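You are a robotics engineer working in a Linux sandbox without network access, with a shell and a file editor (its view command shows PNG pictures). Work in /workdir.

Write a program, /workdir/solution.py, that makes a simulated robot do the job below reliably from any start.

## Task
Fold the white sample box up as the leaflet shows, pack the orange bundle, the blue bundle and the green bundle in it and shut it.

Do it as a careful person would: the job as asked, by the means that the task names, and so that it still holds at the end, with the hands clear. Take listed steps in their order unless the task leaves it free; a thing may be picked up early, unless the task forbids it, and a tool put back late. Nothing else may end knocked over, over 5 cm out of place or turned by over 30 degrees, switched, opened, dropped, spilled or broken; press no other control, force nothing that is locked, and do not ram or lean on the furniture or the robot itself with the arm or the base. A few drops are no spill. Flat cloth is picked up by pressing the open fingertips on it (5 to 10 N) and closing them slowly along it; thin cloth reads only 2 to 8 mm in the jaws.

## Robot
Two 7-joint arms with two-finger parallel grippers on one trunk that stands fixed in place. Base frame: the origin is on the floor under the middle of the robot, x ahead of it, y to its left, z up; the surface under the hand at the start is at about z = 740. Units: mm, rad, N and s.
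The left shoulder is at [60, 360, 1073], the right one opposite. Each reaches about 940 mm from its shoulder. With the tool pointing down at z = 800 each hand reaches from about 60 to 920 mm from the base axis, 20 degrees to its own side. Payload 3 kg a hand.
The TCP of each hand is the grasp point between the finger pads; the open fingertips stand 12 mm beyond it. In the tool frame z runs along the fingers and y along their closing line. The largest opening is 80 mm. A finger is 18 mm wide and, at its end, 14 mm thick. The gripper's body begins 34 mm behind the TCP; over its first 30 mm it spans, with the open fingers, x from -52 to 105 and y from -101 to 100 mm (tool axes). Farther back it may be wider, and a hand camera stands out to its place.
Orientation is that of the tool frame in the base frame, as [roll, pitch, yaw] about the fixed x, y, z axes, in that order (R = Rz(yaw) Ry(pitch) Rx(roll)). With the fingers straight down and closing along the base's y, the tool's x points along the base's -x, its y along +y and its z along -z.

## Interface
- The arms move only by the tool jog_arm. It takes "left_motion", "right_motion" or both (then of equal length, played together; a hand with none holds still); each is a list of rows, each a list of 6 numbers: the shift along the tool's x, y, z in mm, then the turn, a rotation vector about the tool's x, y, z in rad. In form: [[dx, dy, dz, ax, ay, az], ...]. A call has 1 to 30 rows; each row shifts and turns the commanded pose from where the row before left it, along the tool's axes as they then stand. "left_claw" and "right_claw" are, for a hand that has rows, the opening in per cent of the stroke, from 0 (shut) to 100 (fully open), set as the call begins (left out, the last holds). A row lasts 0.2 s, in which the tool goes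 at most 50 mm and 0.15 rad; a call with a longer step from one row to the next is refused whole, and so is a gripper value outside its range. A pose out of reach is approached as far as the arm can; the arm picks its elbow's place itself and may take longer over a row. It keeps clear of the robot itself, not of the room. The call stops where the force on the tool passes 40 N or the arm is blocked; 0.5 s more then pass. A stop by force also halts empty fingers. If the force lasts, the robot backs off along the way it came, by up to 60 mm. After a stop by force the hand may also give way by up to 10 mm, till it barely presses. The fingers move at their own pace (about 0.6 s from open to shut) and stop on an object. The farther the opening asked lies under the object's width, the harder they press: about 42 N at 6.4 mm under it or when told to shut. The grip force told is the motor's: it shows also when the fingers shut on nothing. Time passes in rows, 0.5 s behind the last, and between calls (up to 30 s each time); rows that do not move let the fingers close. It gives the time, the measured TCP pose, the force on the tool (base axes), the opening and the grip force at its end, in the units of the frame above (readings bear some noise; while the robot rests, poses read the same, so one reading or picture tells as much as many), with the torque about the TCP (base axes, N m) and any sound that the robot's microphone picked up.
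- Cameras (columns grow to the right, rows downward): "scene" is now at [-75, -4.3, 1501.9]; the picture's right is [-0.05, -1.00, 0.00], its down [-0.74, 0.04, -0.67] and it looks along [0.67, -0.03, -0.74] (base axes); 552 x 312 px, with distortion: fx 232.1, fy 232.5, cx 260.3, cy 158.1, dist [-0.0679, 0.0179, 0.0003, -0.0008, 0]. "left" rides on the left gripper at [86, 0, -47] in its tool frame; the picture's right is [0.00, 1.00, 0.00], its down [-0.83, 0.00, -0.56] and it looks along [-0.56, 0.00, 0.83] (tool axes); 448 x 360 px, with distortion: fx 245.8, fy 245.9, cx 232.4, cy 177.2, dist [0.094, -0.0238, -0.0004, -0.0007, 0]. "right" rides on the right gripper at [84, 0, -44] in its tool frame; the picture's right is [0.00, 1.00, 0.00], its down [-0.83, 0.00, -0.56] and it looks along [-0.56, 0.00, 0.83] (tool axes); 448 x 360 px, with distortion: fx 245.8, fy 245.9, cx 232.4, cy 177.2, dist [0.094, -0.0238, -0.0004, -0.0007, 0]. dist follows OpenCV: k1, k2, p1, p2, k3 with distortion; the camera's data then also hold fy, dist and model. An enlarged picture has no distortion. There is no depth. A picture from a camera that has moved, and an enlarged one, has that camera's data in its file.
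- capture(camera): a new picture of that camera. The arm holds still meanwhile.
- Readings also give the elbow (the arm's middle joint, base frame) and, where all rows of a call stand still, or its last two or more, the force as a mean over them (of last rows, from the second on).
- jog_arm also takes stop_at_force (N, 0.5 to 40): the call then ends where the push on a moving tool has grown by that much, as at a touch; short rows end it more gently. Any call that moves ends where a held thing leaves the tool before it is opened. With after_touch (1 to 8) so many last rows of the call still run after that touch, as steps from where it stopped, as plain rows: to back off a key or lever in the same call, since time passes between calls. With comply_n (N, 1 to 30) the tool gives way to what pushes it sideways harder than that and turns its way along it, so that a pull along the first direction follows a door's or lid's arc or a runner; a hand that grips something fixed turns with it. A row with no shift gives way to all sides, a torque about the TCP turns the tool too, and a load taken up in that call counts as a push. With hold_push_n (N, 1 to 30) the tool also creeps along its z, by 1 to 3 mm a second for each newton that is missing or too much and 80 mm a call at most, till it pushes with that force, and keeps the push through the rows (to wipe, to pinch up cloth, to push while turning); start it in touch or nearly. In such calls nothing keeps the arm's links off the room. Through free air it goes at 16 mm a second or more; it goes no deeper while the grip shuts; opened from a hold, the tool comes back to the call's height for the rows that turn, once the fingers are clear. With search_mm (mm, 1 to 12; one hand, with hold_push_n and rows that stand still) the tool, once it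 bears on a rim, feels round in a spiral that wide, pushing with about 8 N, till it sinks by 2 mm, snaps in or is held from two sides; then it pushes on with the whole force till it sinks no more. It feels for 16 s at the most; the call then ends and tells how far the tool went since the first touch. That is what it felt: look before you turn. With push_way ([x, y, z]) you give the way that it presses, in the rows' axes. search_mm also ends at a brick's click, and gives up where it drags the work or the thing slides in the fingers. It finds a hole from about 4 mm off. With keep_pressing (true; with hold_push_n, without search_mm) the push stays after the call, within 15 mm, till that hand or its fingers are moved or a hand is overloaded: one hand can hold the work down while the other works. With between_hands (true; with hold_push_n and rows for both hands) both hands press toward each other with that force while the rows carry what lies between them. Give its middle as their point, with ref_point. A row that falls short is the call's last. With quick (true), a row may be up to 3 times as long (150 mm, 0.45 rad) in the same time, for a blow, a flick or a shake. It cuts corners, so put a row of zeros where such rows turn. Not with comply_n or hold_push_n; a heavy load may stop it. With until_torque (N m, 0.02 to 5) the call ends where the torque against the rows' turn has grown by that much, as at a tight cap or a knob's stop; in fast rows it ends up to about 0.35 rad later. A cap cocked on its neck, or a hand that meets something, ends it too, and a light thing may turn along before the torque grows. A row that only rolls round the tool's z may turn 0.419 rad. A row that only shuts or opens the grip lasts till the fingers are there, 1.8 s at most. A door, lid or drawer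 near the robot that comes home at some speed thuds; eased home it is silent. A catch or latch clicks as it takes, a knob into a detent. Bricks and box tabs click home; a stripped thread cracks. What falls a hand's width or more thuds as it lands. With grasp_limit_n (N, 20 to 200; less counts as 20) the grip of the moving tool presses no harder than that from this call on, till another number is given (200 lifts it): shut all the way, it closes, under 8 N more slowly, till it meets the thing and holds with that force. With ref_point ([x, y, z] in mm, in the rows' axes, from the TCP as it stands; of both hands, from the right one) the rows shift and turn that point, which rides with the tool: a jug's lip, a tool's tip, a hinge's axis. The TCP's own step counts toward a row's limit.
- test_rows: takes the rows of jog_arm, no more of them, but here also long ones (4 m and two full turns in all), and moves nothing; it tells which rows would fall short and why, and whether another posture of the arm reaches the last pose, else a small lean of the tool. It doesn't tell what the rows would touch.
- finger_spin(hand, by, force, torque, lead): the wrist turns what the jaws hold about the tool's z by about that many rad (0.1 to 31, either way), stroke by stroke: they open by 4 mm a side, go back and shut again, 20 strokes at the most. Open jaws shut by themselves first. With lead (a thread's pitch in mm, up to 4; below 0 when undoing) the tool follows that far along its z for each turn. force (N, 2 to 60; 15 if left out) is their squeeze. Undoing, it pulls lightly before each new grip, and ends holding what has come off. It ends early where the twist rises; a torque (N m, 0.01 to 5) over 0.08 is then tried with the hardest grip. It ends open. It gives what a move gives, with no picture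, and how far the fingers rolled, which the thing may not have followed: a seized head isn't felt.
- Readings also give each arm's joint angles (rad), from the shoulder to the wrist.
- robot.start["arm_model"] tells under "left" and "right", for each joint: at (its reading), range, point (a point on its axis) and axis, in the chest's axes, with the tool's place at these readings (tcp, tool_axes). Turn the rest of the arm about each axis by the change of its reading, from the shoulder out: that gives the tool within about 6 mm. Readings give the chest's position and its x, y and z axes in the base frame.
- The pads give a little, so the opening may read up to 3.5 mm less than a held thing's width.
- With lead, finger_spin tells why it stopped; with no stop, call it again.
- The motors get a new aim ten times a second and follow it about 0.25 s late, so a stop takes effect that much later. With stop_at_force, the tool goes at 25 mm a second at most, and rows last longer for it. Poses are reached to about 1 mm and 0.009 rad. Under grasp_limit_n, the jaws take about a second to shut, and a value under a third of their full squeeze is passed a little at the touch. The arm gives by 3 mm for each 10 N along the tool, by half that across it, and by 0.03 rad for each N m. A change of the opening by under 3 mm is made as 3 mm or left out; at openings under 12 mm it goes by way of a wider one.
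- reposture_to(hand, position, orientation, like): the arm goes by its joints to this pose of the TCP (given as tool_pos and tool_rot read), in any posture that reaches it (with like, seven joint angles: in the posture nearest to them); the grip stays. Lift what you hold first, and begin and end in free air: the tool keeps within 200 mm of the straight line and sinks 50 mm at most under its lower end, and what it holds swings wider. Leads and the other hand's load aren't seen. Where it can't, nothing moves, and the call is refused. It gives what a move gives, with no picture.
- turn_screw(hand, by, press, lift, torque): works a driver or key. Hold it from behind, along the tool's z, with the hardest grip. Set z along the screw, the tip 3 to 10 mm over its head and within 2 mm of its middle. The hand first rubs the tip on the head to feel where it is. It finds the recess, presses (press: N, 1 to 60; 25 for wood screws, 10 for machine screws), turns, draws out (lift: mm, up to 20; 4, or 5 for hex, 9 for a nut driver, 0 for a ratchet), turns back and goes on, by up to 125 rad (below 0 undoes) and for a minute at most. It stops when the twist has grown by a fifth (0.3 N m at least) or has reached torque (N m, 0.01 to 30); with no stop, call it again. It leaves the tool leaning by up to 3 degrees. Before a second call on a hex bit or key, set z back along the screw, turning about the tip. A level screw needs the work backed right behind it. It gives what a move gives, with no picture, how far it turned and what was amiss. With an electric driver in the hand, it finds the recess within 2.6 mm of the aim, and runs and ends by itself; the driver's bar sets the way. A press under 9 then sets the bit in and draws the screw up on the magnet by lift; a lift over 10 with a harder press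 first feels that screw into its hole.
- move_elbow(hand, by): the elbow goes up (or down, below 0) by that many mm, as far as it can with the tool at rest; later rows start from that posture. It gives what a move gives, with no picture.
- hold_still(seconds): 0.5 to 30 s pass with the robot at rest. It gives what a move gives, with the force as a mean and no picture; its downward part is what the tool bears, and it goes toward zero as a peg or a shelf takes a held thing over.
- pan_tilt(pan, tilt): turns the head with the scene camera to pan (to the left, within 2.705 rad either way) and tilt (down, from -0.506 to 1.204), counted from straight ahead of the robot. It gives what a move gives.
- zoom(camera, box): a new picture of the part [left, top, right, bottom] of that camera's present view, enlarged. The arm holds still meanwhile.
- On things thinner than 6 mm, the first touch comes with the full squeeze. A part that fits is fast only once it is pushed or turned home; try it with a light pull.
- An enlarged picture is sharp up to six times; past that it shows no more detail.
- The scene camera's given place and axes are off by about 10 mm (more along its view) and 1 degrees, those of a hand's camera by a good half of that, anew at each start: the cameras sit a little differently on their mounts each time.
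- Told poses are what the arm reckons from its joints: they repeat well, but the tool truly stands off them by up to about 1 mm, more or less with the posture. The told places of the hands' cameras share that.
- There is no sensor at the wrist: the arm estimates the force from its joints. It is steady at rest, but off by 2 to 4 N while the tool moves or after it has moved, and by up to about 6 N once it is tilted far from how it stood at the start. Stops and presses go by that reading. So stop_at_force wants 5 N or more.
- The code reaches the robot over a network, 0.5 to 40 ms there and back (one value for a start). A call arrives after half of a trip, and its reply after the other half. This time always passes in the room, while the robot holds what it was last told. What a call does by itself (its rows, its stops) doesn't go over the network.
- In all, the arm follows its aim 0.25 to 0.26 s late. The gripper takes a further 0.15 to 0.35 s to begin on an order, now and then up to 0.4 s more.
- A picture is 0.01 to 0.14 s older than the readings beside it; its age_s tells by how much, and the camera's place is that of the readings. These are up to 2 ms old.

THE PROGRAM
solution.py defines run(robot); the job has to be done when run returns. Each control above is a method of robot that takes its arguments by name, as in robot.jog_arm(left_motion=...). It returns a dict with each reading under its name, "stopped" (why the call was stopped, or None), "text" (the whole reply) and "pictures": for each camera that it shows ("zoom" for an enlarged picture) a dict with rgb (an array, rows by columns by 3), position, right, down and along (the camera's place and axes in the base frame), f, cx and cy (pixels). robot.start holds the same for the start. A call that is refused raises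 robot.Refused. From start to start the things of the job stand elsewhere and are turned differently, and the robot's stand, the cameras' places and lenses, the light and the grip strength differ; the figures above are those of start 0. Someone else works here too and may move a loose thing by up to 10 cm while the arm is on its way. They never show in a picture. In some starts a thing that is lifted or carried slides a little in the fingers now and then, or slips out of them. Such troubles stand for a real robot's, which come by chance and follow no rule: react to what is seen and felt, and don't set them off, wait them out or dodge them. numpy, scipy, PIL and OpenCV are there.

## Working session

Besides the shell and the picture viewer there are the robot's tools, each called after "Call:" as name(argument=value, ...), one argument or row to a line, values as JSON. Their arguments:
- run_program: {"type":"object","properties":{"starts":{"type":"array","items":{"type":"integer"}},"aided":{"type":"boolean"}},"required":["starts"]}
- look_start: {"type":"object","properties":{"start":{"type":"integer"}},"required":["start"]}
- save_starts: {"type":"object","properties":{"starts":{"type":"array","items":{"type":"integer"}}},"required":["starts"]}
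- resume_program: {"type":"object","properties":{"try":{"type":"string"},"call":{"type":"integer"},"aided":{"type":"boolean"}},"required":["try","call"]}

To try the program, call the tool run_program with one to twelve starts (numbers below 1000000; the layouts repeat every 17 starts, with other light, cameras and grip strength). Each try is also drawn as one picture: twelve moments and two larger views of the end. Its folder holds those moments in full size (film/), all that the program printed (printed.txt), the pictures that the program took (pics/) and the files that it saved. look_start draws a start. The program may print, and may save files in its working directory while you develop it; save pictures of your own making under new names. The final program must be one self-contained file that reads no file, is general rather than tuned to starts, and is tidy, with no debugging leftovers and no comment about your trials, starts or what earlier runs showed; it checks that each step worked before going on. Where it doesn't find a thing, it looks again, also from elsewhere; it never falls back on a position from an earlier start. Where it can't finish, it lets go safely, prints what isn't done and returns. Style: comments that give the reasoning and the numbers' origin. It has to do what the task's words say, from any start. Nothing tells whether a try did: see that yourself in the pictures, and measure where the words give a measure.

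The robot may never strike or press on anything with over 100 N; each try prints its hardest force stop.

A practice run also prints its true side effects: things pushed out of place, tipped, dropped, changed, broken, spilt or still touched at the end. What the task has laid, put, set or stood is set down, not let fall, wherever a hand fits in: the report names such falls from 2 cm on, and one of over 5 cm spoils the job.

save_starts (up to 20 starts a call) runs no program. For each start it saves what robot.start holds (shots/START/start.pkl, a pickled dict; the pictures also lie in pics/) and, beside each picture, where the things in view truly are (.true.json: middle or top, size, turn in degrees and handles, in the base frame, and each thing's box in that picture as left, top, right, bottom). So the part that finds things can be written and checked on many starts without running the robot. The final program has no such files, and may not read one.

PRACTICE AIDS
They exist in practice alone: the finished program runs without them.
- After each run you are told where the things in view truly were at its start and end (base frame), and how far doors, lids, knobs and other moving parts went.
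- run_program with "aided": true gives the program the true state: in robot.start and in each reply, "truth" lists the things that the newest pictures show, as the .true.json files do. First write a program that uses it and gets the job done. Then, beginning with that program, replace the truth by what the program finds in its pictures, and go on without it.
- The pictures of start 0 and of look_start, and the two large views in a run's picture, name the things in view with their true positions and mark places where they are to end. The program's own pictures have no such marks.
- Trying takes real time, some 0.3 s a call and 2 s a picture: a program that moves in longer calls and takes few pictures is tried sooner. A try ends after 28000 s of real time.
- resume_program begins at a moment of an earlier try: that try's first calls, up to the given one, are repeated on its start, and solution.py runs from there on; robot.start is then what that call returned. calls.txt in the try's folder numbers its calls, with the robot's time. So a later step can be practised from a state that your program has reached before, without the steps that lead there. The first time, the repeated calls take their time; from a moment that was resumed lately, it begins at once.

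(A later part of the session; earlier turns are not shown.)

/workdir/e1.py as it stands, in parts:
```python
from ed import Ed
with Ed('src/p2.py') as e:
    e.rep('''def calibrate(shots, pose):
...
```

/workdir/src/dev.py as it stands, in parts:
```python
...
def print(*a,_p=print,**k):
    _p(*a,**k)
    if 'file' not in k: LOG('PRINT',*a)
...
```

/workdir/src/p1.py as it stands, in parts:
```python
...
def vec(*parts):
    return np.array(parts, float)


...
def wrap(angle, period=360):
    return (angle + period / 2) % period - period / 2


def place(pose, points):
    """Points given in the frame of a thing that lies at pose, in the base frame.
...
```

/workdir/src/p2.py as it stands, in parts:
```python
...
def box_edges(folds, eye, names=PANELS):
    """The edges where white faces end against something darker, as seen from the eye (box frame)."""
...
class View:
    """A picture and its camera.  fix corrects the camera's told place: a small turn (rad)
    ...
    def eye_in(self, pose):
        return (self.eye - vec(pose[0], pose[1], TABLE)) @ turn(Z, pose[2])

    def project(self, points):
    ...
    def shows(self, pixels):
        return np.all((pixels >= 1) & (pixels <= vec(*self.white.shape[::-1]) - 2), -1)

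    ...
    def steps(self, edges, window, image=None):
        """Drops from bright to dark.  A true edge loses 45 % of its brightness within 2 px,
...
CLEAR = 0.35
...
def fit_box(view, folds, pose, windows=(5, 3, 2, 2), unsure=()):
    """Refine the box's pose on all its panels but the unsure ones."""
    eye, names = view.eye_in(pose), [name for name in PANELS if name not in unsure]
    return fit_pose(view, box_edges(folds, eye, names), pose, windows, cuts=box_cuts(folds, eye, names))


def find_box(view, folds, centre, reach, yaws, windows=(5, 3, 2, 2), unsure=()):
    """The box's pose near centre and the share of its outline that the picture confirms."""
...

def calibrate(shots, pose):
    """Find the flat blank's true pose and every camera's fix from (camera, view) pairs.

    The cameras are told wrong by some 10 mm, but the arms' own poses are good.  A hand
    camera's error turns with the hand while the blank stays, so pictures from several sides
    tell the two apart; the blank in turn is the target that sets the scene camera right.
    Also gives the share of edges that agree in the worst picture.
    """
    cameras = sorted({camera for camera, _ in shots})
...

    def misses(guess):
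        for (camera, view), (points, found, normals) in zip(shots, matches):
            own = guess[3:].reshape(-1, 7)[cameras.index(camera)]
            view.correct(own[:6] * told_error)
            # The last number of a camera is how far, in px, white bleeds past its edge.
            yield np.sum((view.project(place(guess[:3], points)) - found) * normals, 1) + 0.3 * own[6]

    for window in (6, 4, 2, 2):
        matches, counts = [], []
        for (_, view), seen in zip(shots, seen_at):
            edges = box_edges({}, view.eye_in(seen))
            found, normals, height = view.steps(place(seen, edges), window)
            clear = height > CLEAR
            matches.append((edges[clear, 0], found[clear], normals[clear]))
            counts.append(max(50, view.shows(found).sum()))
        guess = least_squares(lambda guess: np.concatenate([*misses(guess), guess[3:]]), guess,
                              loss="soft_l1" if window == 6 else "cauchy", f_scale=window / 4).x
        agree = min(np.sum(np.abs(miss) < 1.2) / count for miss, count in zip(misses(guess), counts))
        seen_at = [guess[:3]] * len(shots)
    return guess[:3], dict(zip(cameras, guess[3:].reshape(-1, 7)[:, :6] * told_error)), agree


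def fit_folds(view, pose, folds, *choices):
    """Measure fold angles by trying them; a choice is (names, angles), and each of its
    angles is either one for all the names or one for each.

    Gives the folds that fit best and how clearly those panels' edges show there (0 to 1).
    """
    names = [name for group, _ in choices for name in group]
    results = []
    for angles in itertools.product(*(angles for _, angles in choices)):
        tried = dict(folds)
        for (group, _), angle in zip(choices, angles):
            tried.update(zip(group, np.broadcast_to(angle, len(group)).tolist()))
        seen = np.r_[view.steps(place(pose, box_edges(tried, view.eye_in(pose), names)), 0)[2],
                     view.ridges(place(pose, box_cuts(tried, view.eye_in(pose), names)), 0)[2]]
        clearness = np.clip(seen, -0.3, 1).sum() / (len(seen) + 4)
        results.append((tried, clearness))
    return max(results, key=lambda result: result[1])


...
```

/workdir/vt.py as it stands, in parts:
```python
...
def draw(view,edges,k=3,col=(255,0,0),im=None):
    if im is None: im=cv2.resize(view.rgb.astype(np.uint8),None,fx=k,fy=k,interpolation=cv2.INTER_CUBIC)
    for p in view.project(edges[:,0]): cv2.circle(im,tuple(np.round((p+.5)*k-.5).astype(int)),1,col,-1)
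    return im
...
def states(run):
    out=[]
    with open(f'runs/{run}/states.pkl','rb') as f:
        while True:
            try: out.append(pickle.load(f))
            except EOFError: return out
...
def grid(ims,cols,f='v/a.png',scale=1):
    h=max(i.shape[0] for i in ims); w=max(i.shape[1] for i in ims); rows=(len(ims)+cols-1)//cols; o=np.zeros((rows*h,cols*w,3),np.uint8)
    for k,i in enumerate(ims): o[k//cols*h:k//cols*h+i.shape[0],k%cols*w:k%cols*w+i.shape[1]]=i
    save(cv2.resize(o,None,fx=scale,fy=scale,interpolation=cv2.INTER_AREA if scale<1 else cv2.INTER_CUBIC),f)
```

Call:
run_program(
  starts=[0,1021,1027,1038,2008,2011],
  aided=true,
)

```text
start 0: the program ran to its end; ended at 59 s after 32 calls; force stops 0; side effects: none; picture: runs/086_start0/film.png
truly, at the start (base frame, mm): white sample box middle [571.0, -52.0, 741.0], turned -90.0 degrees; orange bundle middle [721.0, 168.0, 748.0], turned 3.0 degrees; white sample box inside top [573.0, -52.0, 743.0], turned -90.0 degrees; blue bundle middle [612.0, -315.0, 748.0], turned 14.0 degrees; green bundle middle [671.0, 251.0, 748.0], turned 5.0 degrees; black thumb nut middle [650.0, 358.0, 747.0], turned -90.0 degrees; white sample box right front ear middle [484.0, -205.0, 741.0], turned to -0.0 degrees (shut 90.0, open 0.0); black thumb nut middle [720.0, 358.0, 747.0], turned -90.0 degrees; white sample box right side middle [571.0, -205.0, 741.0], turned to 0.0 degrees (shut 90.0, open 0.0); clamp bar middle [720.0, 415.0, 744.0], turned 0.0 degrees; scrap tray middle [540.0, 460.0, 752.0], turned -90.0 degrees; black thumb nut middle [790.0, 358.0, 747.0], turned -90.0 degrees; wire staple middle [600.0, -405.0, 757.0], turned -90.0 degrees; white sample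 box right back ear middle [659.0, -205.0, 741.0], turned to 0.0 degrees (shut 90.0, open 0.0); white sample box front wall middle [483.0, -52.0, 741.0], turned to -0.0 degrees (shut 90.0, open 0.0); wire staple middle [645.0, -405.0, 757.0], turned -90.0 degrees
truly, at the end (base frame, mm): white sample box middle [571.0, -52.0, 741.0], turned -90.0 degrees; orange bundle middle [721.0, 168.0, 748.0], turned 3.0 degrees; white sample box inside top [573.0, -52.0, 743.0], turned -90.0 degrees; blue bundle middle [612.0, -315.0, 748.0], turned 14.0 degrees; green bundle middle [671.0, 251.0, 748.0], turned 5.0 degrees; wire staple middle [600.0, -405.0, 757.0], turned -90.0 degrees; scrap tray middle [540.0, 460.0, 752.0], turned -90.0 degrees; wire staple middle [645.0, -405.0, 757.0], turned -90.0 degrees; black thumb nut middle [650.0, 358.0, 747.0], turned -90.0 degrees; wire staple middle [690.0, -405.0, 757.0], turned -90.0 degrees; notched rail middle [570.0, -605.0, 753.0], turned -90.0 degrees; white sample box right front ear middle [484.0, -205.0, 741.0], turned to -0.0 degrees (shut 90.0, open 0.0); clamp bar middle [720.0, 415.0, 744.0], turned 0.0 degrees; white sample box right side middle [571.0, -205.0, 741.0], turned to 0.0 degrees (shut 90.0, open 0.0); white sample box right back ear middle [659.0, -205.0, 741.0], turned to 0.0 degrees (shut 90.0, open 0.0); long squeegee middle [713.0, 590.0, 768.0], turned -90.0 degrees
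truly, parts that move: white sample box right front ear turns from 90 (shut) to 0 (open) degrees: -0 at the start, -0 to -0 on the way, -0 at the end; white sample box right side turns from 90 (shut) to 0 (open) degrees: 0 at the start, 0 to 0 on the way, 0 at the end; white sample box right back ear turns from 90 (shut) to 0 (open) degrees: 0 at the start, 0 to 0 on the way, 0 at the end; white sample box front wall turns from 90 (shut) to 0 (open) degrees: -0 at the start, -0 to -0 on the way, -0 at the end; white sample box left lid wing turns from 90 (shut) to 0 (open) degrees: 0 at the start, 0 to 0 on the way, 0 at the end; white sample box left back ear turns from 90 (shut) to 0 (open) degrees: 0 at the start, 0 to 0 on the way, 0 at the end; white sample box lid turns from 90 (shut) to 0 (open) degrees: -0 at the start, -0 to -0 on the way, -0 at the end; white sample box left side turns from 90 (shut) to 0 (open) degrees: 0 at the start, 0 to 0 on the way, 0 at the end

start 1021: the program ran to its end; ended at 55 s after 31 calls; force stops 0; side effects: none; picture: runs/086_start1021/film.png
truly, at the start (base frame, mm): white sample box middle [582.0, -143.0, 741.0], turned -95.0 degrees; orange bundle middle [574.0, 111.0, 748.0], turned 1.0 degrees; white sample box inside top [584.0, -143.0, 743.0], turned -95.0 degrees; blue bundle middle [593.0, -362.0, 748.0], turned -171.0 degrees; green bundle middle [601.0, 189.0, 748.0], turned 3.0 degrees; white sample box right side middle [569.0, -296.0, 741.0], turned to 0.0 degrees (shut 90.0, open 0.0); white sample box right back ear middle [657.0, -303.0, 741.0], turned to 0.0 degrees (shut 90.0, open 0.0); wire staple middle [595.0, -455.0, 757.0], turned -90.0 degrees; wire staple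 middle [640.0, -455.0, 757.0], turned -90.0 degrees; wire staple middle [550.0, -455.0, 757.0], turned -90.0 degrees; white sample box left front ear middle [508.0, 17.0, 741.0], turned to -0.0 degrees (shut 90.0, open 0.0); white sample box right front ear middle [482.0, -288.0, 741.0], turned to -0.0 degrees (shut 90.0, open 0.0); white sample box right lid wing middle [744.0, -299.0, 741.0], turned to 0.0 degrees (shut 90.0, open 0.0); white sample box left side middle [595.0, 10.0, 741.0], turned to 0.0 degrees (shut 90.0, open 0.0); white sample box back wall middle [670.0, -151.0, 741.0], turned to -0.0 degrees (shut 90.0, open 0.0); white sample box front wall middle [494.0, -136.0, 741.0], turned to -0.0 degrees (shut 90.0, open 0.0)
truly, at the end (base frame, mm): white sample box middle [582.0, -143.0, 741.0], turned -95.0 degrees; orange bundle middle [574.0, 111.0, 748.0], turned 1.0 degrees; white sample box inside top [584.0, -143.0, 743.0], turned -95.0 degrees; blue bundle middle [593.0, -362.0, 748.0], turned -171.0 degrees; green bundle middle [601.0, 189.0, 748.0], turned 3.0 degrees; wire staple middle [550.0, -455.0, 757.0], turned -90.0 degrees; scrap tray middle [490.0, 410.0, 752.0], turned -90.0 degrees; wire staple middle [595.0, -455.0, 757.0], turned -90.0 degrees; wire staple middle [640.0, -455.0, 757.0], turned -90.0 degrees; white sample box right front ear middle [482.0, -288.0, 741.0], turned to -0.0 degrees (shut 90.0, open 0.0); black thumb nut middle [600.0, 308.0, 747.0], turned -90.0 degrees; white sample box right side middle [569.0, -296.0, 741.0], turned to 0.0 degrees (shut 90.0, open 0.0); clamp bar middle [670.0, 365.0, 744.0], turned 0.0 degrees; long squeegee middle [663.0, 540.0, 768.0], turned -90.0 degrees; black thumb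 nut middle [670.0, 308.0, 747.0], turned -90.0 degrees; white sample box right back ear middle [657.0, -303.0, 741.0], turned to 0.0 degrees (shut 90.0, open 0.0)
truly, parts that move: white sample box right side turns from 90 (shut) to 0 (open) degrees: 0 at the start, 0 to 0 on the way, 0 at the end; white sample box right back ear turns from 90 (shut) to 0 (open) degrees: 0 at the start, 0 to 0 on the way, 0 at the end; white sample box left front ear turns from 90 (shut) to 0 (open) degrees: -0 at the start, -0 to -0 on the way, -0 at the end; white sample box right front ear turns from 90 (shut) to 0 (open) degrees: -0 at the start, -0 to -0 on the way, -0 at the end; white sample box right lid wing turns from 90 (shut) to 0 (open) degrees: 0 at the start, 0 to 0 on the way, 0 at the end; white sample box left side turns from 90 (shut) to 0 (open) degrees: 0 at the start, 0 to 0 on the way, 0 at the end; white sample box back wall turns from 90 (shut) to 0 (open) degrees: -0 at the start, -0 to -0 on the way, -0 at the end; white sample box front wall turns from 90 (shut) to 0 (open) degrees: -0 at the start, -0 to -0 on the way, -0 at the end

start 1027: the program ran to its end; ended at 55 s after 30 calls; force stops 0; side effects: none; picture: runs/086_start1027/film.png
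truly, at the start (base frame, mm): white sample box middle [555.0, -131.0, 741.0], turned -82.0 degrees; orange bundle middle [649.0, 108.0, 748.0], turned -4.0 degrees; white sample box inside top [556.0, -131.0, 743.0], turned -82.0 degrees; blue bundle middle [706.0, -346.0, 748.0], turned -6.0 degrees; green bundle middle [559.0, 197.0, 748.0], turned -5.0 degrees; white sample box left side middle [533.0, 21.0, 741.0], turned to 0.0 degrees (shut 90.0, open 0.0); white sample box left back ear middle [619.0, 33.0, 741.0], turned to 0.0 degrees (shut 90.0, open 0.0); white sample box left front ear middle [446.0, 8.0, 741.0], turned to -0.0 degrees (shut 90.0, open 0.0); black thumb nut middle [600.0, 308.0, 747.0], turned -90.0 degrees; black thumb nut middle [670.0, 308.0, 747.0], turned -90.0 degrees; white sample box left lid wing middle [707.0, 34.0, 741.0], turned to 0.0 degrees (shut 90.0, open 0.0); white sample box right side middle [577.0, -282.0, 741.0], turned to 0.0 degrees (shut 90.0, open 0.0); white sample box right front ear middle [490.0, -295.0, 741.0], turned to -0.0 degrees (shut 90.0, open 0.0); wire staple middle [550.0, -455.0, 757.0], turned -90.0 degrees; wire staple middle [595.0, -455.0, 757.0], turned -90.0 degrees; wire staple middle [640.0, -455.0, 757.0], turned -90.0 degrees
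truly, at the end (base frame, mm): white sample box middle [555.0, -131.0, 741.0], turned -82.0 degrees; orange bundle middle [649.0, 108.0, 748.0], turned -4.0 degrees; white sample box inside top [556.0, -131.0, 743.0], turned -82.0 degrees; blue bundle middle [706.0, -346.0, 748.0], turned -6.0 degrees; green bundle middle [559.0, 197.0, 748.0], turned -5.0 degrees; wire staple middle [550.0, -455.0, 757.0], turned -90.0 degrees; scrap tray middle [490.0, 410.0, 752.0], turned -90.0 degrees; wire staple middle [595.0, -455.0, 757.0], turned -90.0 degrees; wire staple middle [640.0, -455.0, 757.0], turned -90.0 degrees; white sample box right front ear middle [490.0, -295.0, 741.0], turned to -0.0 degrees (shut 90.0, open 0.0); black thumb nut middle [600.0, 308.0, 747.0], turned -90.0 degrees; white sample box right side middle [577.0, -282.0, 741.0], turned to 0.0 degrees (shut 90.0, open 0.0); clamp bar middle [670.0, 365.0, 744.0], turned 0.0 degrees; long squeegee middle [663.0, 540.0, 768.0], turned -90.0 degrees; black thumb nut middle [670.0, 308.0, 747.0], turned -90.0 degrees; white sample box right back ear middle [663.0, -270.0, 741.0], turned to 0.0 degrees (shut 90.0, open 0.0)
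truly, parts that move: white sample box left side turns from 90 (shut) to 0 (open) degrees: 0 at the start, 0 to 0 on the way, 0 at the end; white sample box left back ear turns from 90 (shut) to 0 (open) degrees: 0 at the start, 0 to 0 on the way, 0 at the end; white sample box left front ear turns from 90 (shut) to 0 (open) degrees: -0 at the start, -0 to -0 on the way, -0 at the end; white sample box left lid wing turns from 90 (shut) to 0 (open) degrees: 0 at the start, 0 to 0 on the way, 0 at the end; white sample box right side turns from 90 (shut) to 0 (open) degrees: 0 at the start, 0 to 0 on the way, 0 at the end; white sample box right front ear turns from 90 (shut) to 0 (open) degrees: -0 at the start, -0 to -0 on the way, -0 at the end; white sample box right back ear turns from 90 (shut) to 0 (open) degrees: 0 at the start, 0 to 0 on the way, 0 at the end; white sample box lid turns from 90 (shut) to 0 (open) degrees: -0 at the start, -0 to -0 on the way, -0 at the end

start 1038: the program ran to its end; ended at 55 s after 30 calls; force stops 0; side effects: none; picture: runs/086_start1038/film.png
truly, at the start (base frame, mm): white sample box middle [582.0, -143.0, 741.0], turned -95.0 degrees; orange bundle middle [574.0, 111.0, 748.0], turned 1.0 degrees; white sample box inside top [584.0, -143.0, 743.0], turned -95.0 degrees; blue bundle middle [593.0, -362.0, 748.0], turned -171.0 degrees; green bundle middle [601.0, 189.0, 748.0], turned 3.0 degrees; white sample box right front ear middle [482.0, -288.0, 741.0], turned to -0.0 degrees (shut 90.0, open 0.0); black thumb nut middle [600.0, 308.0, 747.0], turned -90.0 degrees; white sample box right side middle [569.0, -296.0, 741.0], turned to 0.0 degrees (shut 90.0, open 0.0); black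 thumb nut middle [670.0, 308.0, 747.0], turned -90.0 degrees; white sample box wall top middle [465.0, -133.0, 741.0], turned to -0.0 degrees (shut 90.0, open 0.0); white sample box front wall middle [494.0, -136.0, 741.0], turned to -0.0 degrees (shut 90.0, open 0.0); white sample box inner wall middle [435.0, -131.0, 741.0], turned to -0.0 degrees (shut 90.0, open 0.0); white sample box left side middle [595.0, 10.0, 741.0], turned to 0.0 degrees (shut 90.0, open 0.0); white sample box left front ear middle [508.0, 17.0, 741.0], turned to -0.0 degrees (shut 90.0, open 0.0); wire staple middle [550.0, -455.0, 757.0], turned -90.0 degrees; wire staple middle [595.0, -455.0, 757.0], turned -90.0 degrees
truly, at the end (base frame, mm): white sample box middle [582.0, -143.0, 741.0], turned -95.0 degrees; orange bundle middle [574.0, 111.0, 748.0], turned 1.0 degrees; white sample box inside top [584.0, -143.0, 743.0], turned -95.0 degrees; blue bundle middle [593.0, -362.0, 748.0], turned -171.0 degrees; green bundle middle [601.0, 189.0, 748.0], turned 3.0 degrees; wire staple middle [550.0, -455.0, 757.0], turned -90.0 degrees; scrap tray middle [490.0, 410.0, 752.0], turned -90.0 degrees; wire staple middle [595.0, -455.0, 757.0], turned -90.0 degrees; wire staple middle [640.0, -455.0, 757.0], turned -90.0 degrees; white sample box right front ear middle [482.0, -288.0, 741.0], turned to -0.0 degrees (shut 90.0, open 0.0); black thumb nut middle [600.0, 308.0, 747.0], turned -90.0 degrees; white sample box right side middle [569.0, -296.0, 741.0], turned to 0.0 degrees (shut 90.0, open 0.0); clamp bar middle [670.0, 365.0, 744.0], turned 0.0 degrees; long squeegee middle [663.0, 540.0, 768.0], turned -90.0 degrees; black thumb nut middle [670.0, 308.0, 747.0], turned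 -90.0 degrees; white sample box right back ear middle [657.0, -303.0, 741.0], turned to 0.0 degrees (shut 90.0, open 0.0)
truly, parts that move: white sample box right front ear turns from 90 (shut) to 0 (open) degrees: -0 at the start, -0 to -0 on the way, -0 at the end; white sample box right side turns from 90 (shut) to 0 (open) degrees: 0 at the start, 0 to 0 on the way, 0 at the end; white sample box wall top turns from 90 (shut) to 0 (open) degrees: -0 at the start, -0 to -0 on the way, -0 at the end; white sample box front wall turns from 90 (shut) to 0 (open) degrees: -0 at the start, -0 to -0 on the way, -0 at the end; white sample box inner wall turns from 90 (shut) to 0 (open) degrees: -0 at the start, -0 to -0 on the way, -0 at the end; white sample box left side turns from 90 (shut) to 0 (open) degrees: 0 at the start, 0 to 0 on the way, 0 at the end; white sample box left front ear turns from 90 (shut) to 0 (open) degrees: -0 at the start, -0 to -0 on the way, -0 at the end; white sample box right back ear turns from 90 (shut) to 0 (open) degrees: 0 at the start, 0 to 0 on the way, 0 at the end

start 2008: the program ran to its end; ended at 55 s after 31 calls; force stops 0; side effects: none; picture: runs/086_start2008/film.png
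truly, at the start (base frame, mm): white sample box middle [660.0, -161.0, 741.0], turned 92.0 degrees; orange bundle middle [646.0, 133.0, 748.0], turned -4.0 degrees; white sample box inside top [659.0, -161.0, 743.0], turned 92.0 degrees; blue bundle middle [666.0, -375.0, 748.0], turned -5.0 degrees; green bundle middle [581.0, 207.0, 748.0], turned 0.0 degrees; white sample box left lid wing middle [490.0, -308.0, 741.0], turned to 0.0 degrees (shut 90.0, open 0.0); white sample box left back ear middle [577.0, -317.0, 741.0], turned to 0.0 degrees (shut 90.0, open 0.0); white sample box lid middle [489.0, -166.0, 741.0], turned to -0.0 degrees (shut 90.0, open 0.0); white sample box lid flap middle [411.0, -169.0, 741.0], turned to -0.0 degrees (shut 90.0, open 0.0); wire staple middle [550.0, -455.0, 757.0], turned -90.0 degrees; white sample box back wall middle [572.0, -164.0, 741.0], turned to -0.0 degrees (shut 90.0, open 0.0); wire staple middle [595.0, -455.0, 757.0], turned -90.0 degrees; black thumb nut middle [670.0, 308.0, 747.0], turned -90.0 degrees; black thumb nut middle [600.0, 308.0, 747.0], turned -90.0 degrees; white sample box left side middle [665.0, -314.0, 741.0], turned to 0.0 degrees (shut 90.0, open 0.0); black thumb nut middle [740.0, 308.0, 747.0], turned -90.0 degrees
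truly, at the end (base frame, mm): white sample box middle [660.0, -161.0, 741.0], turned 92.0 degrees; orange bundle middle [646.0, 133.0, 748.0], turned -4.0 degrees; white sample box inside top [659.0, -161.0, 743.0], turned 92.0 degrees; blue bundle middle [666.0, -375.0, 748.0], turned -5.0 degrees; green bundle middle [581.0, 207.0, 748.0], turned 0.0 degrees; wire staple middle [550.0, -455.0, 757.0], turned -90.0 degrees; scrap tray middle [490.0, 410.0, 752.0], turned -90.0 degrees; wire staple middle [595.0, -455.0, 757.0], turned -90.0 degrees; wire staple middle [640.0, -455.0, 757.0], turned -90.0 degrees; white sample box left lid wing middle [490.0, -308.0, 741.0], turned to 0.0 degrees (shut 90.0, open 0.0); white sample box left back ear middle [577.0, -317.0, 741.0], turned to 0.0 degrees (shut 90.0, open 0.0); black thumb nut middle [600.0, 308.0, 747.0], turned -90.0 degrees; clamp bar middle [670.0, 365.0, 744.0], turned 0.0 degrees; long squeegee middle [663.0, 540.0, 768.0], turned -90.0 degrees; black thumb nut middle [670.0, 308.0, 747.0], turned -90.0 degrees; white sample box left side middle [665.0, -314.0, 741.0], turned to 0.0 degrees (shut 90.0, open 0.0)
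truly, parts that move: white sample box left lid wing turns from 90 (shut) to 0 (open) degrees: 0 at the start, 0 to 0 on the way, 0 at the end; white sample box left back ear turns from 90 (shut) to 0 (open) degrees: 0 at the start, 0 to 0 on the way, 0 at the end; white sample box lid turns from 90 (shut) to 0 (open) degrees: -0 at the start, -0 to -0 on the way, -0 at the end; white sample box lid flap turns from 90 (shut) to 0 (open) degrees: -0 at the start, -0 to -0 on the way, -0 at the end; white sample box back wall turns from 90 (shut) to 0 (open) degrees: -0 at the start, -0 to -0 on the way, -0 at the end; white sample box left side turns from 90 (shut) to 0 (open) degrees: 0 at the start, 0 to 0 on the way, 0 at the end; white sample box right front ear turns from 90 (shut) to 0 (open) degrees: -0 at the start, -0 to -0 on the way, -0 at the end; white sample box right side turns from 90 (shut) to 0 (open) degrees: 0 at the start, 0 to 0 on the way, 0 at the end

start 2011: the program ran to its end; ended at 56 s after 32 calls; force stops 0; side effects: none; picture: runs/086_start2011/film.png
truly, at the start (base frame, mm): white sample box middle [582.0, -170.0, 741.0], turned -68.0 degrees; orange bundle middle [711.0, 88.0, 748.0], turned -170.0 degrees; white sample box inside top [583.0, -170.0, 743.0], turned -68.0 degrees; blue bundle middle [679.0, -400.0, 748.0], turned 2.0 degrees; green bundle middle [680.0, 181.0, 748.0], turned -1.0 degrees; white sample box inner wall middle [444.0, -225.0, 741.0], turned to -0.0 degrees (shut 90.0, open 0.0); white sample box wall top middle [472.0, -214.0, 741.0], turned to -0.0 degrees (shut 90.0, open 0.0); white sample box front wall middle [499.0, -203.0, 741.0], turned to -0.0 degrees (shut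 90.0, open 0.0); white sample box right front ear middle [556.0, -345.0, 741.0], turned to -0.0 degrees (shut 90.0, open 0.0); white sample box right side middle [638.0, -313.0, 741.0], turned to 0.0 degrees (shut 90.0, open 0.0); white sample box left front ear middle [444.0, -60.0, 741.0], turned to -0.0 degrees (shut 90.0, open 0.0); white sample box left lid wing middle [691.0, 25.0, 741.0], turned to 0.0 degrees (shut 90.0, open 0.0); black thumb nut middle [650.0, 258.0, 747.0], turned -90.0 degrees; white sample box left back ear middle [607.0, 4.0, 741.0], turned to 0.0 degrees (shut 90.0, open 0.0); white sample box left side middle [525.0, -28.0, 741.0], turned to 0.0 degrees (shut 90.0, open 0.0); white sample box back wall middle [664.0, -138.0, 741.0], turned to -0.0 degrees (shut 90.0, open 0.0)
truly, at the end (base frame, mm): white sample box middle [582.0, -170.0, 741.0], turned -68.0 degrees; orange bundle middle [711.0, 88.0, 748.0], turned -170.0 degrees; white sample box inside top [583.0, -170.0, 743.0], turned -68.0 degrees; blue bundle middle [679.0, -400.0, 748.0], turned 2.0 degrees; green bundle middle [680.0, 181.0, 748.0], turned -1.0 degrees; scrap tray middle [540.0, 360.0, 752.0], turned -90.0 degrees; wire staple middle [600.0, -505.0, 757.0], turned -90.0 degrees; white sample box right front ear middle [556.0, -345.0, 741.0], turned to -0.0 degrees (shut 90.0, open 0.0); wire staple middle [645.0, -505.0, 757.0], turned -90.0 degrees; white sample box right side middle [638.0, -313.0, 741.0], turned to 0.0 degrees (shut 90.0, open 0.0); wire staple middle [690.0, -505.0, 757.0], turned -90.0 degrees; white sample box inner wall middle [444.0, -225.0, 741.0], turned to -0.0 degrees (shut 90.0, open 0.0); new rubber middle [534.0, 625.0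, 744.0], turned -90.0 degrees; white sample box wall top middle [472.0, -214.0, 741.0], turned to -0.0 degrees (shut 90.0, open 0.0); black thumb nut middle [650.0, 258.0, 747.0], turned -90.0 degrees; long squeegee middle [713.0, 490.0, 768.0], turned -90.0 degrees
truly, parts that move: white sample box inner wall turns from 90 (shut) to 0 (open) degrees: -0 at the start, -0 to -0 on the way, -0 at the end; white sample box wall top turns from 90 (shut) to 0 (open) degrees: -0 at the start, -0 to -0 on the way, -0 at the end; white sample box front wall turns from 90 (shut) to 0 (open) degrees: -0 at the start, -0 to -0 on the way, -0 at the end; white sample box right front ear turns from 90 (shut) to 0 (open) degrees: -0 at the start, -0 to -0 on the way, -0 at the end; white sample box right side turns from 90 (shut) to 0 (open) degrees: 0 at the start, 0 to 0 on the way, 0 at the end; white sample box left front ear turns from 90 (shut) to 0 (open) degrees: -0 at the start, -0 to -0 on the way, -0 at the end; white sample box left lid wing turns from 90 (shut) to 0 (open) degrees: 0 at the start, 0 to 0 on the way, 0 at the end; white sample box left back ear turns from 90 (shut) to 0 (open) degrees: 0 at the start, 0 to 0 on the way, 0 at the end
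```

```bash
cd /workdir; grep -h "calibrate \|FIX\|look_at_box\|find_mat" runs/086_*/log.txt | cut -c1-200; nproc; cat > t21.py <<'EOF'
import os; os.environ['OMP_NUM_THREADS']=os.environ['OPENBLAS_NUM_THREADS']='1'
exec(open('vt.py').read())
cv2.setNumThreads(1)
from multiprocessing import Pool
RUNS=[r[5:] for r in sorted(glob.glob('runs/086_*'))]
DATA={r:states(r) for r in RUNS}
def wrong(pic,fix,err):
    v=View(pic,fix); axes=Rotation.from_rotvec(err[:3]).as_matrix()@v.axes
    return dict(pic,right=axes[0],down=axes[1],along=axes[2],position=v.eye+err[3:]@v.axes)
def one(k):
    rng=np.random.default_rng(k); r=RUNS[k%len(RUNS)]; S=DATA[r]; fix,true=S[10]['fix'],S[10]['box']
    sig={'scene':vec(.012,.012,.012,6,6,12),'left':vec(.006,.006,.006,4,4,8)}; sig['right']=sig['left']
    err={c:rng.normal(size=6)*sig[c]*float(sys.argv[1]) for c in sig}
    P=[View(wrong(s['pic'],fix[s['cam']],err[s['cam']])) for s in S[:10]]
    box,sh=find_box(P[0],{},vec(620,0),400,np.arange(0.0,360,3),(8,6,5))
    shots=[(s['cam'],v) for s,v in zip(S[1:10],P[1:])]
    pose,f,ag=calibrate(shots,box)
    ref=View(S[9]['pic'],fix['scene']); pts=place(true,[(0,0,0),(0,0,60),(100,330,16),(100,-330,16)])
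    px=np.abs(ref.project(pts)-shots[-1][1].project(pts)).max()
    d=wrap(pose-true)
    return '%s first %.2f %s agree %.2f d %s px %.1f %s %s'%(r,sh,wrap(box-true),ag,d,px,err['scene']*[57,57,57,1,1,1],'BAD' if sh<=.5 or ag<=.6 or px>1 or np.abs(d).max()>1 else '')
with Pool(os.cpu_count()) as p:
    out=p.map(one,range(int(sys.argv[2])),1)
print('\n'.join(o for o in out if 'BAD' in o)); print(len(out),'first',sorted(float(o.split()[2]) for o in out)[:8],'agree',sorted(float(o.split('agree')[1].split()[0]) for o in out)[:8])
EOF
time timeout 560 python3 t21.py 2 48
```

```text
  SEE calibrated:923 calibrate [571.7 -51.9   0.2] 0.78
  SEE found_mat:933 find_mat (array([475.7, -23.7,   0. ]), np.float64(310.0))
FIX {'left': [0.21, 0.09, -0.39, 1.55, -3.89, 9.34], 'right': [0.01, 0.23, 0.31, -6.84, 0.08, -16.99], 'scene': [-0.62, -0.53, 0.73, 2.78, 2.26, -0.05]}
  SEE look_at_box box [571.5 -52.    0.2] 1.00 err [0.  0.5 0.2] ok
  SEE calibrated:923 calibrate [ 581.  -142.5   -4.8] 0.72
  SEE found_mat:933 find_mat (array([424.9, -73.7,   0. ]), np.float64(311.0))
FIX {'left': [0.57, 0.1, 0.69, 0.82, 4.31, -4.04], 'right': [-0.12, -0.66, 0.52, -5.7, 1.46, 2.37], 'scene': [-0.65, -1.58, 1.27, -1.06, 6.09, -10.47]}
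  SEE look_at_box box [ 580.9 -142.3   -4.8] 1.00 err [-1.6  1.2  0.2] ok
  SEE calibrated:923 calibrate [ 553.3 -130.6    8.1] 0.86
  SEE found_mat:933 find_mat (array([422.8, -74.6,   0. ]), np.float64(309.0))
FIX {'left': [0.3, -0.44, 0.09, 1.63, -0.08, -7.54], 'right': [0.55, -0.01, -0.42, 3.09, -0.05, 4.54], 'scene': [0.85, -0.95, -0.0, 1.32, 1.1, -12.76]}
  SEE look_at_box box [ 553.2 -130.6    8.1] 1.00 err [-2.3  0.9  0.1] BAD
  SEE calibrated:923 calibrate [ 581.4 -143.1   -4.8] 0.91
  SEE found_mat:933 find_mat (array([425.2, -74.3,   0. ]), np.float64(311.0))
FIX {'left': [0.55, 0.03, -0.13, -4.01, 0.69, 6.62], 'right': [0.2, 0.02, 0.36, 6.11, -1.34, 10.85], 'scene': [-1.6, -0.56, 0.38, -11.63, -0.64, -10.97]}
  SEE look_at_box box [ 581.4 -142.9   -4.8] 1.00 err [-1.1  0.6  0.2] ok
  SEE calibrated:923 calibrate [ 661.4 -160.2  181.6] 0.64
  SEE found_mat:933 find_mat (array([427.5, -73.7,   0. ]), np.float64(310.0))
FIX {'left': [0.4, 0.11, 0.67, 4.42, -3.36, 2.17], 'right': [-0.4, -0.69, 0.22, 0.81, -3.48, 5.72], 'scene': [-0.19, -0.1, -1.23, -2.14, -8.93, -5.79]}
  SEE look_at_box box [ 661.3 -160.3  181.6] 1.00 err [ 0.8  1.2 -0.4] ok
  SEE calibrated:923 calibrate [ 581.7 -170.4   21.5] 0.84
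  SEE found_mat:933 find_mat (array([ 476.2, -124.1,    0. ]), np.float64(310.0))
FIX {'left': [-0.47, 0.41, -0.11, 0.56, 5.12, -3.68], 'right': [-0.11, -0.58, 0.52, -2.64, 3.98, -1.9], 'scene': [-0.24, -0.45, 0.69, -9.12, -3.17, -7.47]}
  SEE look_at_box box [ 581.7 -170.4   21.5] 1.00 err [-0.8  0.1 -0.5] ok
2
086_start1038 first 0.86 [-50.63 -51.41  -1.17] agree 0.56 d [-0.  0. -0.] px 9.0 [ 2.79 -3.5   0.57 -6.81 -5.43 -5.17] BAD
086_start0 first 0.55 [-22.4   45.41 -90.5 ] agree 0.05 d [ 78.15  54.51 -99.54] px 68.1 [ 1.44  2.43 -3.49 -1.66 12.16 32.45] BAD
086_start1027 first 0.50 [-135.94  -42.01 -178.47] agree 0.20 d [ 99.94  11.34 179.34] px 19.5 [ -2.38  -1.83  -1.86  -4.22 -27.75  -4.53] BAD
086_start1021 first 0.77 [-84.62 -69.48  -0.18] agree 0.60 d [0. 0. 0.] px 9.7 [ 2.5  -4.21  1.31  0.84 15.82  9.26] BAD
086_start2008 first 0.57 [  36.76 -118.18  -94.22] agree 0.01 d [ 15.53 -77.6  -94.65] px 47.7 [ -1.91  -1.65  -1.78  -7.47  17.37 -38.43] BAD
086_start0 first 0.53 [ -9.73  19.64 -85.87] agree 0.01 d [ 45.97  -5.23 -88.39] px 55.5 [ 2.15  1.02 -1.33 -2.54 -3.44 56.7 ] BAD
086_start2008 first 0.58 [ -59.77 -135.68  -88.69] agree 0.00 d [  2.36 -97.08 -95.46] px 72.7 [ -1.56  -1.46  -1.04   9.22 -12.46 -24.62] BAD
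48 first [0.5, 0.51, 0.53, 0.53, 0.55, 0.55, 0.57, 0.58] agree [0.0, 0.01, 0.01, 0.05, 0.2, 0.56, 0.6, 0.64]
real	5m9.417s
user	8m50.427s
sys	1m21.873s
```

```bash
cd /workdir; cat > t22.py <<'EOF'
exec(open('vt.py').read())
ims=[]
for r in sys.argv[1:]:
    S=states(r); fix,box=S[10]['fix'],S[10]['box']; print(r,box,S[10]['T']['box'])
    for s in S[1:10]:
        v=View(s['pic'],fix[s['cam']]); e=place(box,box_edges({},v.eye_in(box))); f,n,h=v.steps(e,2); m=np.sum((v.project(e[:,0])-f)*n,1); c=h>CLEAR; N=max(50,v.shows(f).sum())
        p,sh=fit_box(v,{},box)
        print(' ',s['cam'],N,'clear %.2f'%(c.sum()/N),'<1.2 %.2f'%((c&(abs(m)<1.2)).sum()/N),'med %.2f'%np.median(abs(m[c])),'refit',p-box,s['pic'].get('age_s'))
        if r==sys.argv[1]: ims.append(draw(v,e[~c],1,(255,0,0),draw(v,e[c],1,(0,255,0))))
grid(ims,3,scale=.8)
EOF
python3 t22.py 086_start2008 086_start1021 086_start0
```

```text
086_start2008 [ 661.45 -160.25  181.61] (660, -161, 182, 0)
  left 242 clear 1.00 <1.2 0.83 med 0.57 refit [ 0.53 -0.19  0.02] 0.046
  left 199 clear 0.92 <1.2 0.89 med 0.47 refit [-0.43  0.54 -0.02] 0.046
  left 224 clear 0.89 <1.2 0.73 med 0.50 refit [-3.79  0.66 -0.01] 0.038
  left 299 clear 0.79 <1.2 0.63 med 0.46 refit [-3.86 -0.03  0.07] 0.048
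  right 233 clear 1.00 <1.2 1.00 med 0.21 refit [ 0.11 -0.13  0.03] 0.035
  right 201 clear 1.00 <1.2 1.00 med 0.26 refit [0.28 0.23 0.07] 0.047
  right 222 clear 1.00 <1.2 1.00 med 0.33 refit [ 0.17 -0.37  0.02] 0.053
  right 232 clear 0.95 <1.2 0.95 med 0.33 refit [-0.28  0.6  -0.01] 0.041
  scene 299 clear 1.00 <1.2 1.00 med 0.05 refit [-0.  0.  0.] 0.025
086_start1021 [ 581.04 -142.49   -4.83] (582, -143, -5, 0)
  left 275 clear 0.94 <1.2 0.81 med 0.42 refit [-0.01 -0.42 -0.02] 0.031
  left 200 clear 0.90 <1.2 0.85 med 0.43 refit [-0.64  0.36 -0.01] 0.051
  left 204 clear 0.91 <1.2 0.91 med 0.15 refit [-0.28  0.31 -0.05] 0.043
  left 274 clear 0.97 <1.2 0.97 med 0.27 refit [-0.31  0.31 -0.03] 0.042
  right 236 clear 0.99 <1.2 0.99 med 0.46 refit [ 0.56 -0.31  0.01] 0.032
  right 187 clear 1.00 <1.2 0.99 med 0.20 refit [-0.18 -0.46  0.05] 0.053
  right 228 clear 0.99 <1.2 0.93 med 0.38 refit [ 1.09 -0.46  0.06] 0.045
  right 215 clear 0.91 <1.2 0.73 med 0.90 refit [1.47 1.05 0.02] 0.031
  scene 299 clear 1.00 <1.2 1.00 med 0.10 refit [-0.04  0.   -0.  ] 0.045
086_start0 [571.66 -51.89   0.18] (571, -52, 0, 0)
  left 245 clear 1.00 <1.2 0.75 med 1.00 refit [ 1.45 -1.38  0.05] 0.112
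  left 193 clear 1.00 <1.2 1.00 med 0.30 refit [-0.19  0.12 -0.1 ] 0.097
  left 195 clear 1.00 <1.2 1.00 med 0.15 refit [-0.27  0.05 -0.13] 0.113
  left 251 clear 0.92 <1.2 0.88 med 0.28 refit [-1.17 -0.28 -0.02] 0.125
  right 234 clear 1.00 <1.2 0.95 med 0.35 refit [0.67 0.19 0.01] 0.101
  right 211 clear 0.94 <1.2 0.93 med 0.26 refit [-0.27 -0.04  0.02] 0.124
  right 233 clear 0.96 <1.2 0.95 med 0.26 refit [-0.29 -0.1   0.12] 0.106
  right 245 clear 0.90 <1.2 0.90 med 0.30 refit [-0.5   0.45 -0.02] 0.1
  scene 299 clear 1.00 <1.2 1.00 med 0.07 refit [-0.01 -0.   -0.  ] 0.122
```

View /workdir/v/a.png

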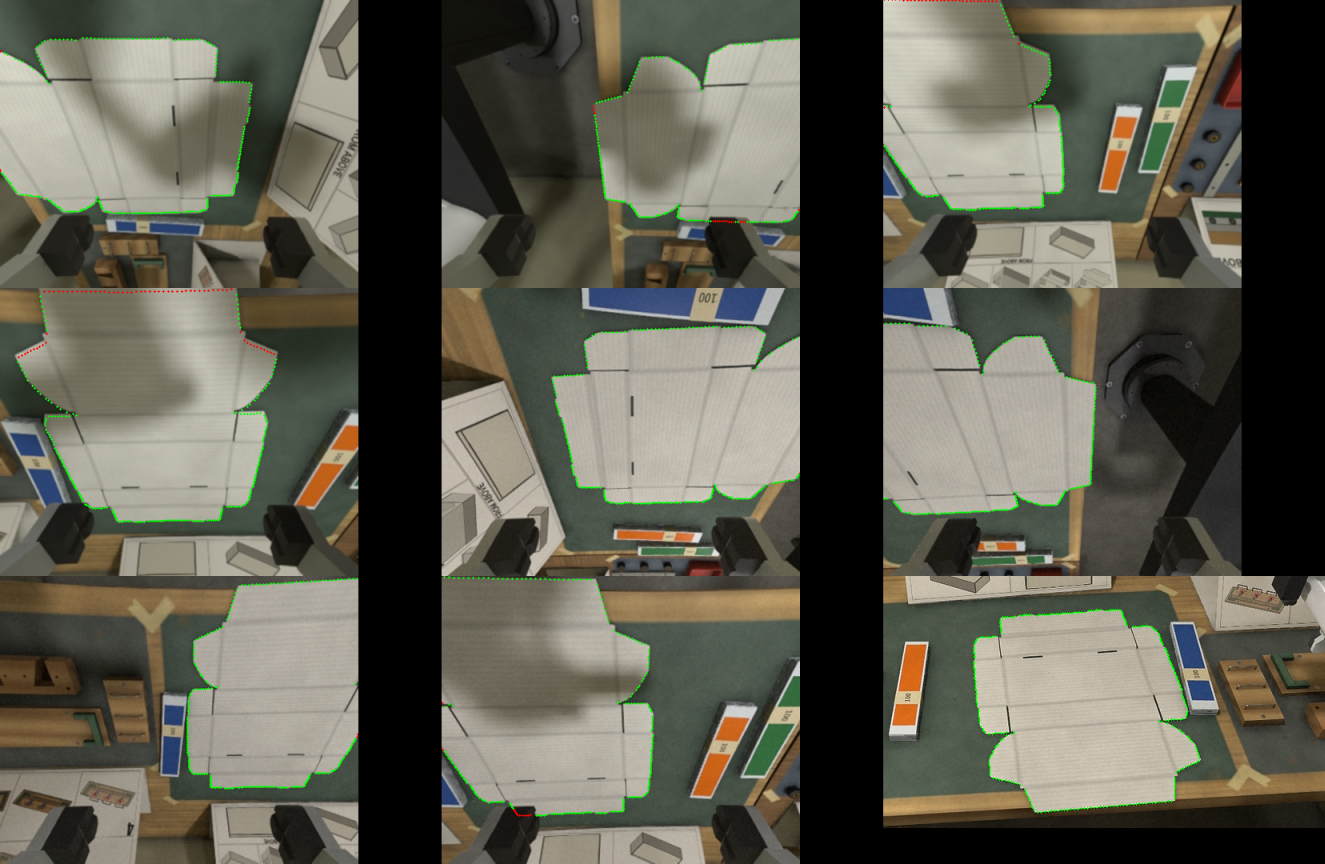

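```bash
cd /workdir; cat > t23.py <<'EOF'
exec(open('vt.py').read())
src=open('src/p2.py').read(); src=src[src.index('def calibrate('):src.index('def fit_folds')]
for r in sys.argv[1:]:
    S=states(r); print(r,S[10]['T']['box'])
    for W,loss in (('(6, 4, 2, 2)','"soft_l1" if window == 6 else "cauchy"'),('(8, 8, 5, 3, 3)','"soft_l1" if window == 8 else "cauchy"'),('(8, 8, 5, 4)','"soft_l1"')):
        exec(src.replace('(6, 4, 2, 2)',W).replace('"soft_l1" if window == 6 else "cauchy"',loss))
        shots=[(s['cam'],View(s['pic'])) for s in S[1:10]]
        p,f,a=calibrate(shots,S[1]['box']); print(W,p,round(a,2),f['left']*[57,57,57,1,1,1],f['right']*[57,57,57,1,1,1]); print('   ',' '.join('%.1f,%.1f'%tuple((fit_box(v,{},p)[0]-p)[:2]) for _,v in shots))
EOF
python3 t23.py 086_start2008 086_start1021 086_start0 086_start1027
```

```text
086_start2008 (660, -161, 182, 0)
(6, 4, 2, 2) [ 661.45 -160.25  181.61] 0.64 [ 0.4   0.11  0.67  4.42 -3.36  2.17] [-0.4  -0.69  0.22  0.81 -3.48  5.72]
    0.5,-0.2 -0.4,0.5 -3.8,0.7 -3.9,-0.0 0.1,-0.1 0.3,0.2 0.2,-0.4 -0.3,0.6 -0.0,0.0
(8, 8, 5, 3, 3) [ 661.29 -160.38  181.63] 0.66 [ 0.37  0.07  0.68  4.07 -2.94  2.39] [-0.39 -0.7   0.22  0.76 -3.68  5.65]
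    0.5,-0.4 -0.4,0.4 -3.2,0.7 -3.3,-0.0 0.2,-0.1 0.4,0.2 0.2,-0.2 -0.3,0.8 -0.0,-0.0
(8, 8, 5, 4) [ 660.88 -160.8   181.66] 0.71 [ 0.29  0.01  0.68  3.22 -1.79  2.55] [-0.36 -0.69  0.22  0.78 -4.24  5.53]
    0.5,-0.8 -0.4,0.2 -2.1,0.8 -2.2,-0.0 0.7,-0.1 0.8,0.2 0.3,0.2 -0.2,1.2 0.0,-0.0
086_start1021 (582, -143, -5, 0)
(6, 4, 2, 2) [ 581.04 -142.49   -4.83] 0.72 [ 0.56  0.1   0.68  0.82  4.31 -4.04] [-0.12 -0.65  0.52 -5.7   1.46  2.37]
    -0.0,-0.4 -0.6,0.4 -0.3,0.3 -0.3,0.3 0.6,-0.3 -0.2,-0.5 1.1,-0.5 1.5,1.1 -0.0,0.0
(8, 8, 5, 3, 3) [ 581.19 -142.67   -4.84] 0.77 [ 0.58  0.1   0.66  0.77  4.32 -4.02] [-0.1  -0.65  0.5  -5.89  1.13  2.09]
    -0.2,-0.3 -0.8,0.4 -0.4,0.5 -0.4,0.5 0.6,-0.4 -0.1,-0.6 0.7,-0.5 0.9,1.0 -0.0,-0.0
(8, 8, 5, 4) [ 581.3  -142.79   -4.84] 0.86 [ 0.58  0.06  0.65  0.49  4.39 -3.93] [-0.1  -0.65  0.49 -6.    0.91  1.88]
    -0.3,-0.3 -1.0,0.4 -0.4,0.6 -0.4,0.6 0.7,-0.5 -0.1,-0.8 0.4,-0.5 0.6,1.0 -0.0,-0.0
086_start0 (571, -52, 0, 0)
(6, 4, 2, 2) [571.66 -51.89   0.18] 0.78 [ 0.21  0.09 -0.39  1.55 -3.89  9.34] [  0.01   0.22   0.31  -6.84   0.08 -16.99]
    1.4,-1.4 -0.2,0.1 -0.3,0.0 -1.2,-0.3 0.7,0.2 -0.3,-0.0 -0.3,-0.1 -0.5,0.5 -0.0,-0.0
(8, 8, 5, 3, 3) [571.64 -52.01   0.12] 0.88 [ 0.23  0.16 -0.44  1.87 -4.13  9.11] [ -0.01   0.25   0.28  -6.77   0.16 -17.09]
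    1.2,-0.9 -0.4,0.3 -0.5,-0.0 -1.1,-0.3 0.8,0.3 -0.2,-0.1 -0.3,-0.0 -0.6,0.5 -0.0,-0.0
(8, 8, 5, 4) [571.58 -52.11   0.1 ] 0.86 [ 0.23  0.19 -0.47  1.88 -4.17  9.08] [  0.04   0.22   0.26  -6.94  -0.21 -17.09]
    1.1,-0.6 -0.5,0.3 -0.5,-0.0 -1.1,-0.3 0.8,0.4 -0.1,-0.0 -0.2,0.1 -0.6,0.6 -0.0,-0.0
086_start1027 (555, -131, 8, 0)
(6, 4, 2, 2) [ 553.32 -130.61    8.11] 0.86 [ 0.3  -0.44  0.09  1.63 -0.08 -7.54] [ 0.55 -0.01 -0.42  3.09 -0.05  4.54]
    0.2,0.2 -0.3,0.3 -0.1,0.5 0.8,-0.0 0.7,-0.1 -1.8,-0.4 0.5,-0.5 0.9,0.3 -0.0,0.0
(8, 8, 5, 3, 3) [ 553.31 -130.68    8.12] 0.86 [ 0.29 -0.44  0.1   1.59 -0.01 -7.57] [ 0.55 -0.04 -0.41  2.85 -0.06  4.37]
    0.2,0.3 -0.3,0.3 -0.0,0.5 0.8,-0.0 0.9,-0.2 -1.7,-0.4 0.5,-0.5 0.9,0.2 -0.0,-0.0
(8, 8, 5, 4) [ 553.36 -130.78    8.12] 0.86 [ 0.3  -0.44  0.1   1.57  0.03 -7.63] [ 0.54 -0.07 -0.37  2.46  0.02  3.95]
    0.2,0.3 -0.4,0.4 0.0,0.5 0.8,0.1 1.1,-0.4 -1.6,-0.4 0.3,-0.6 1.0,0.2 -0.0,-0.0
```

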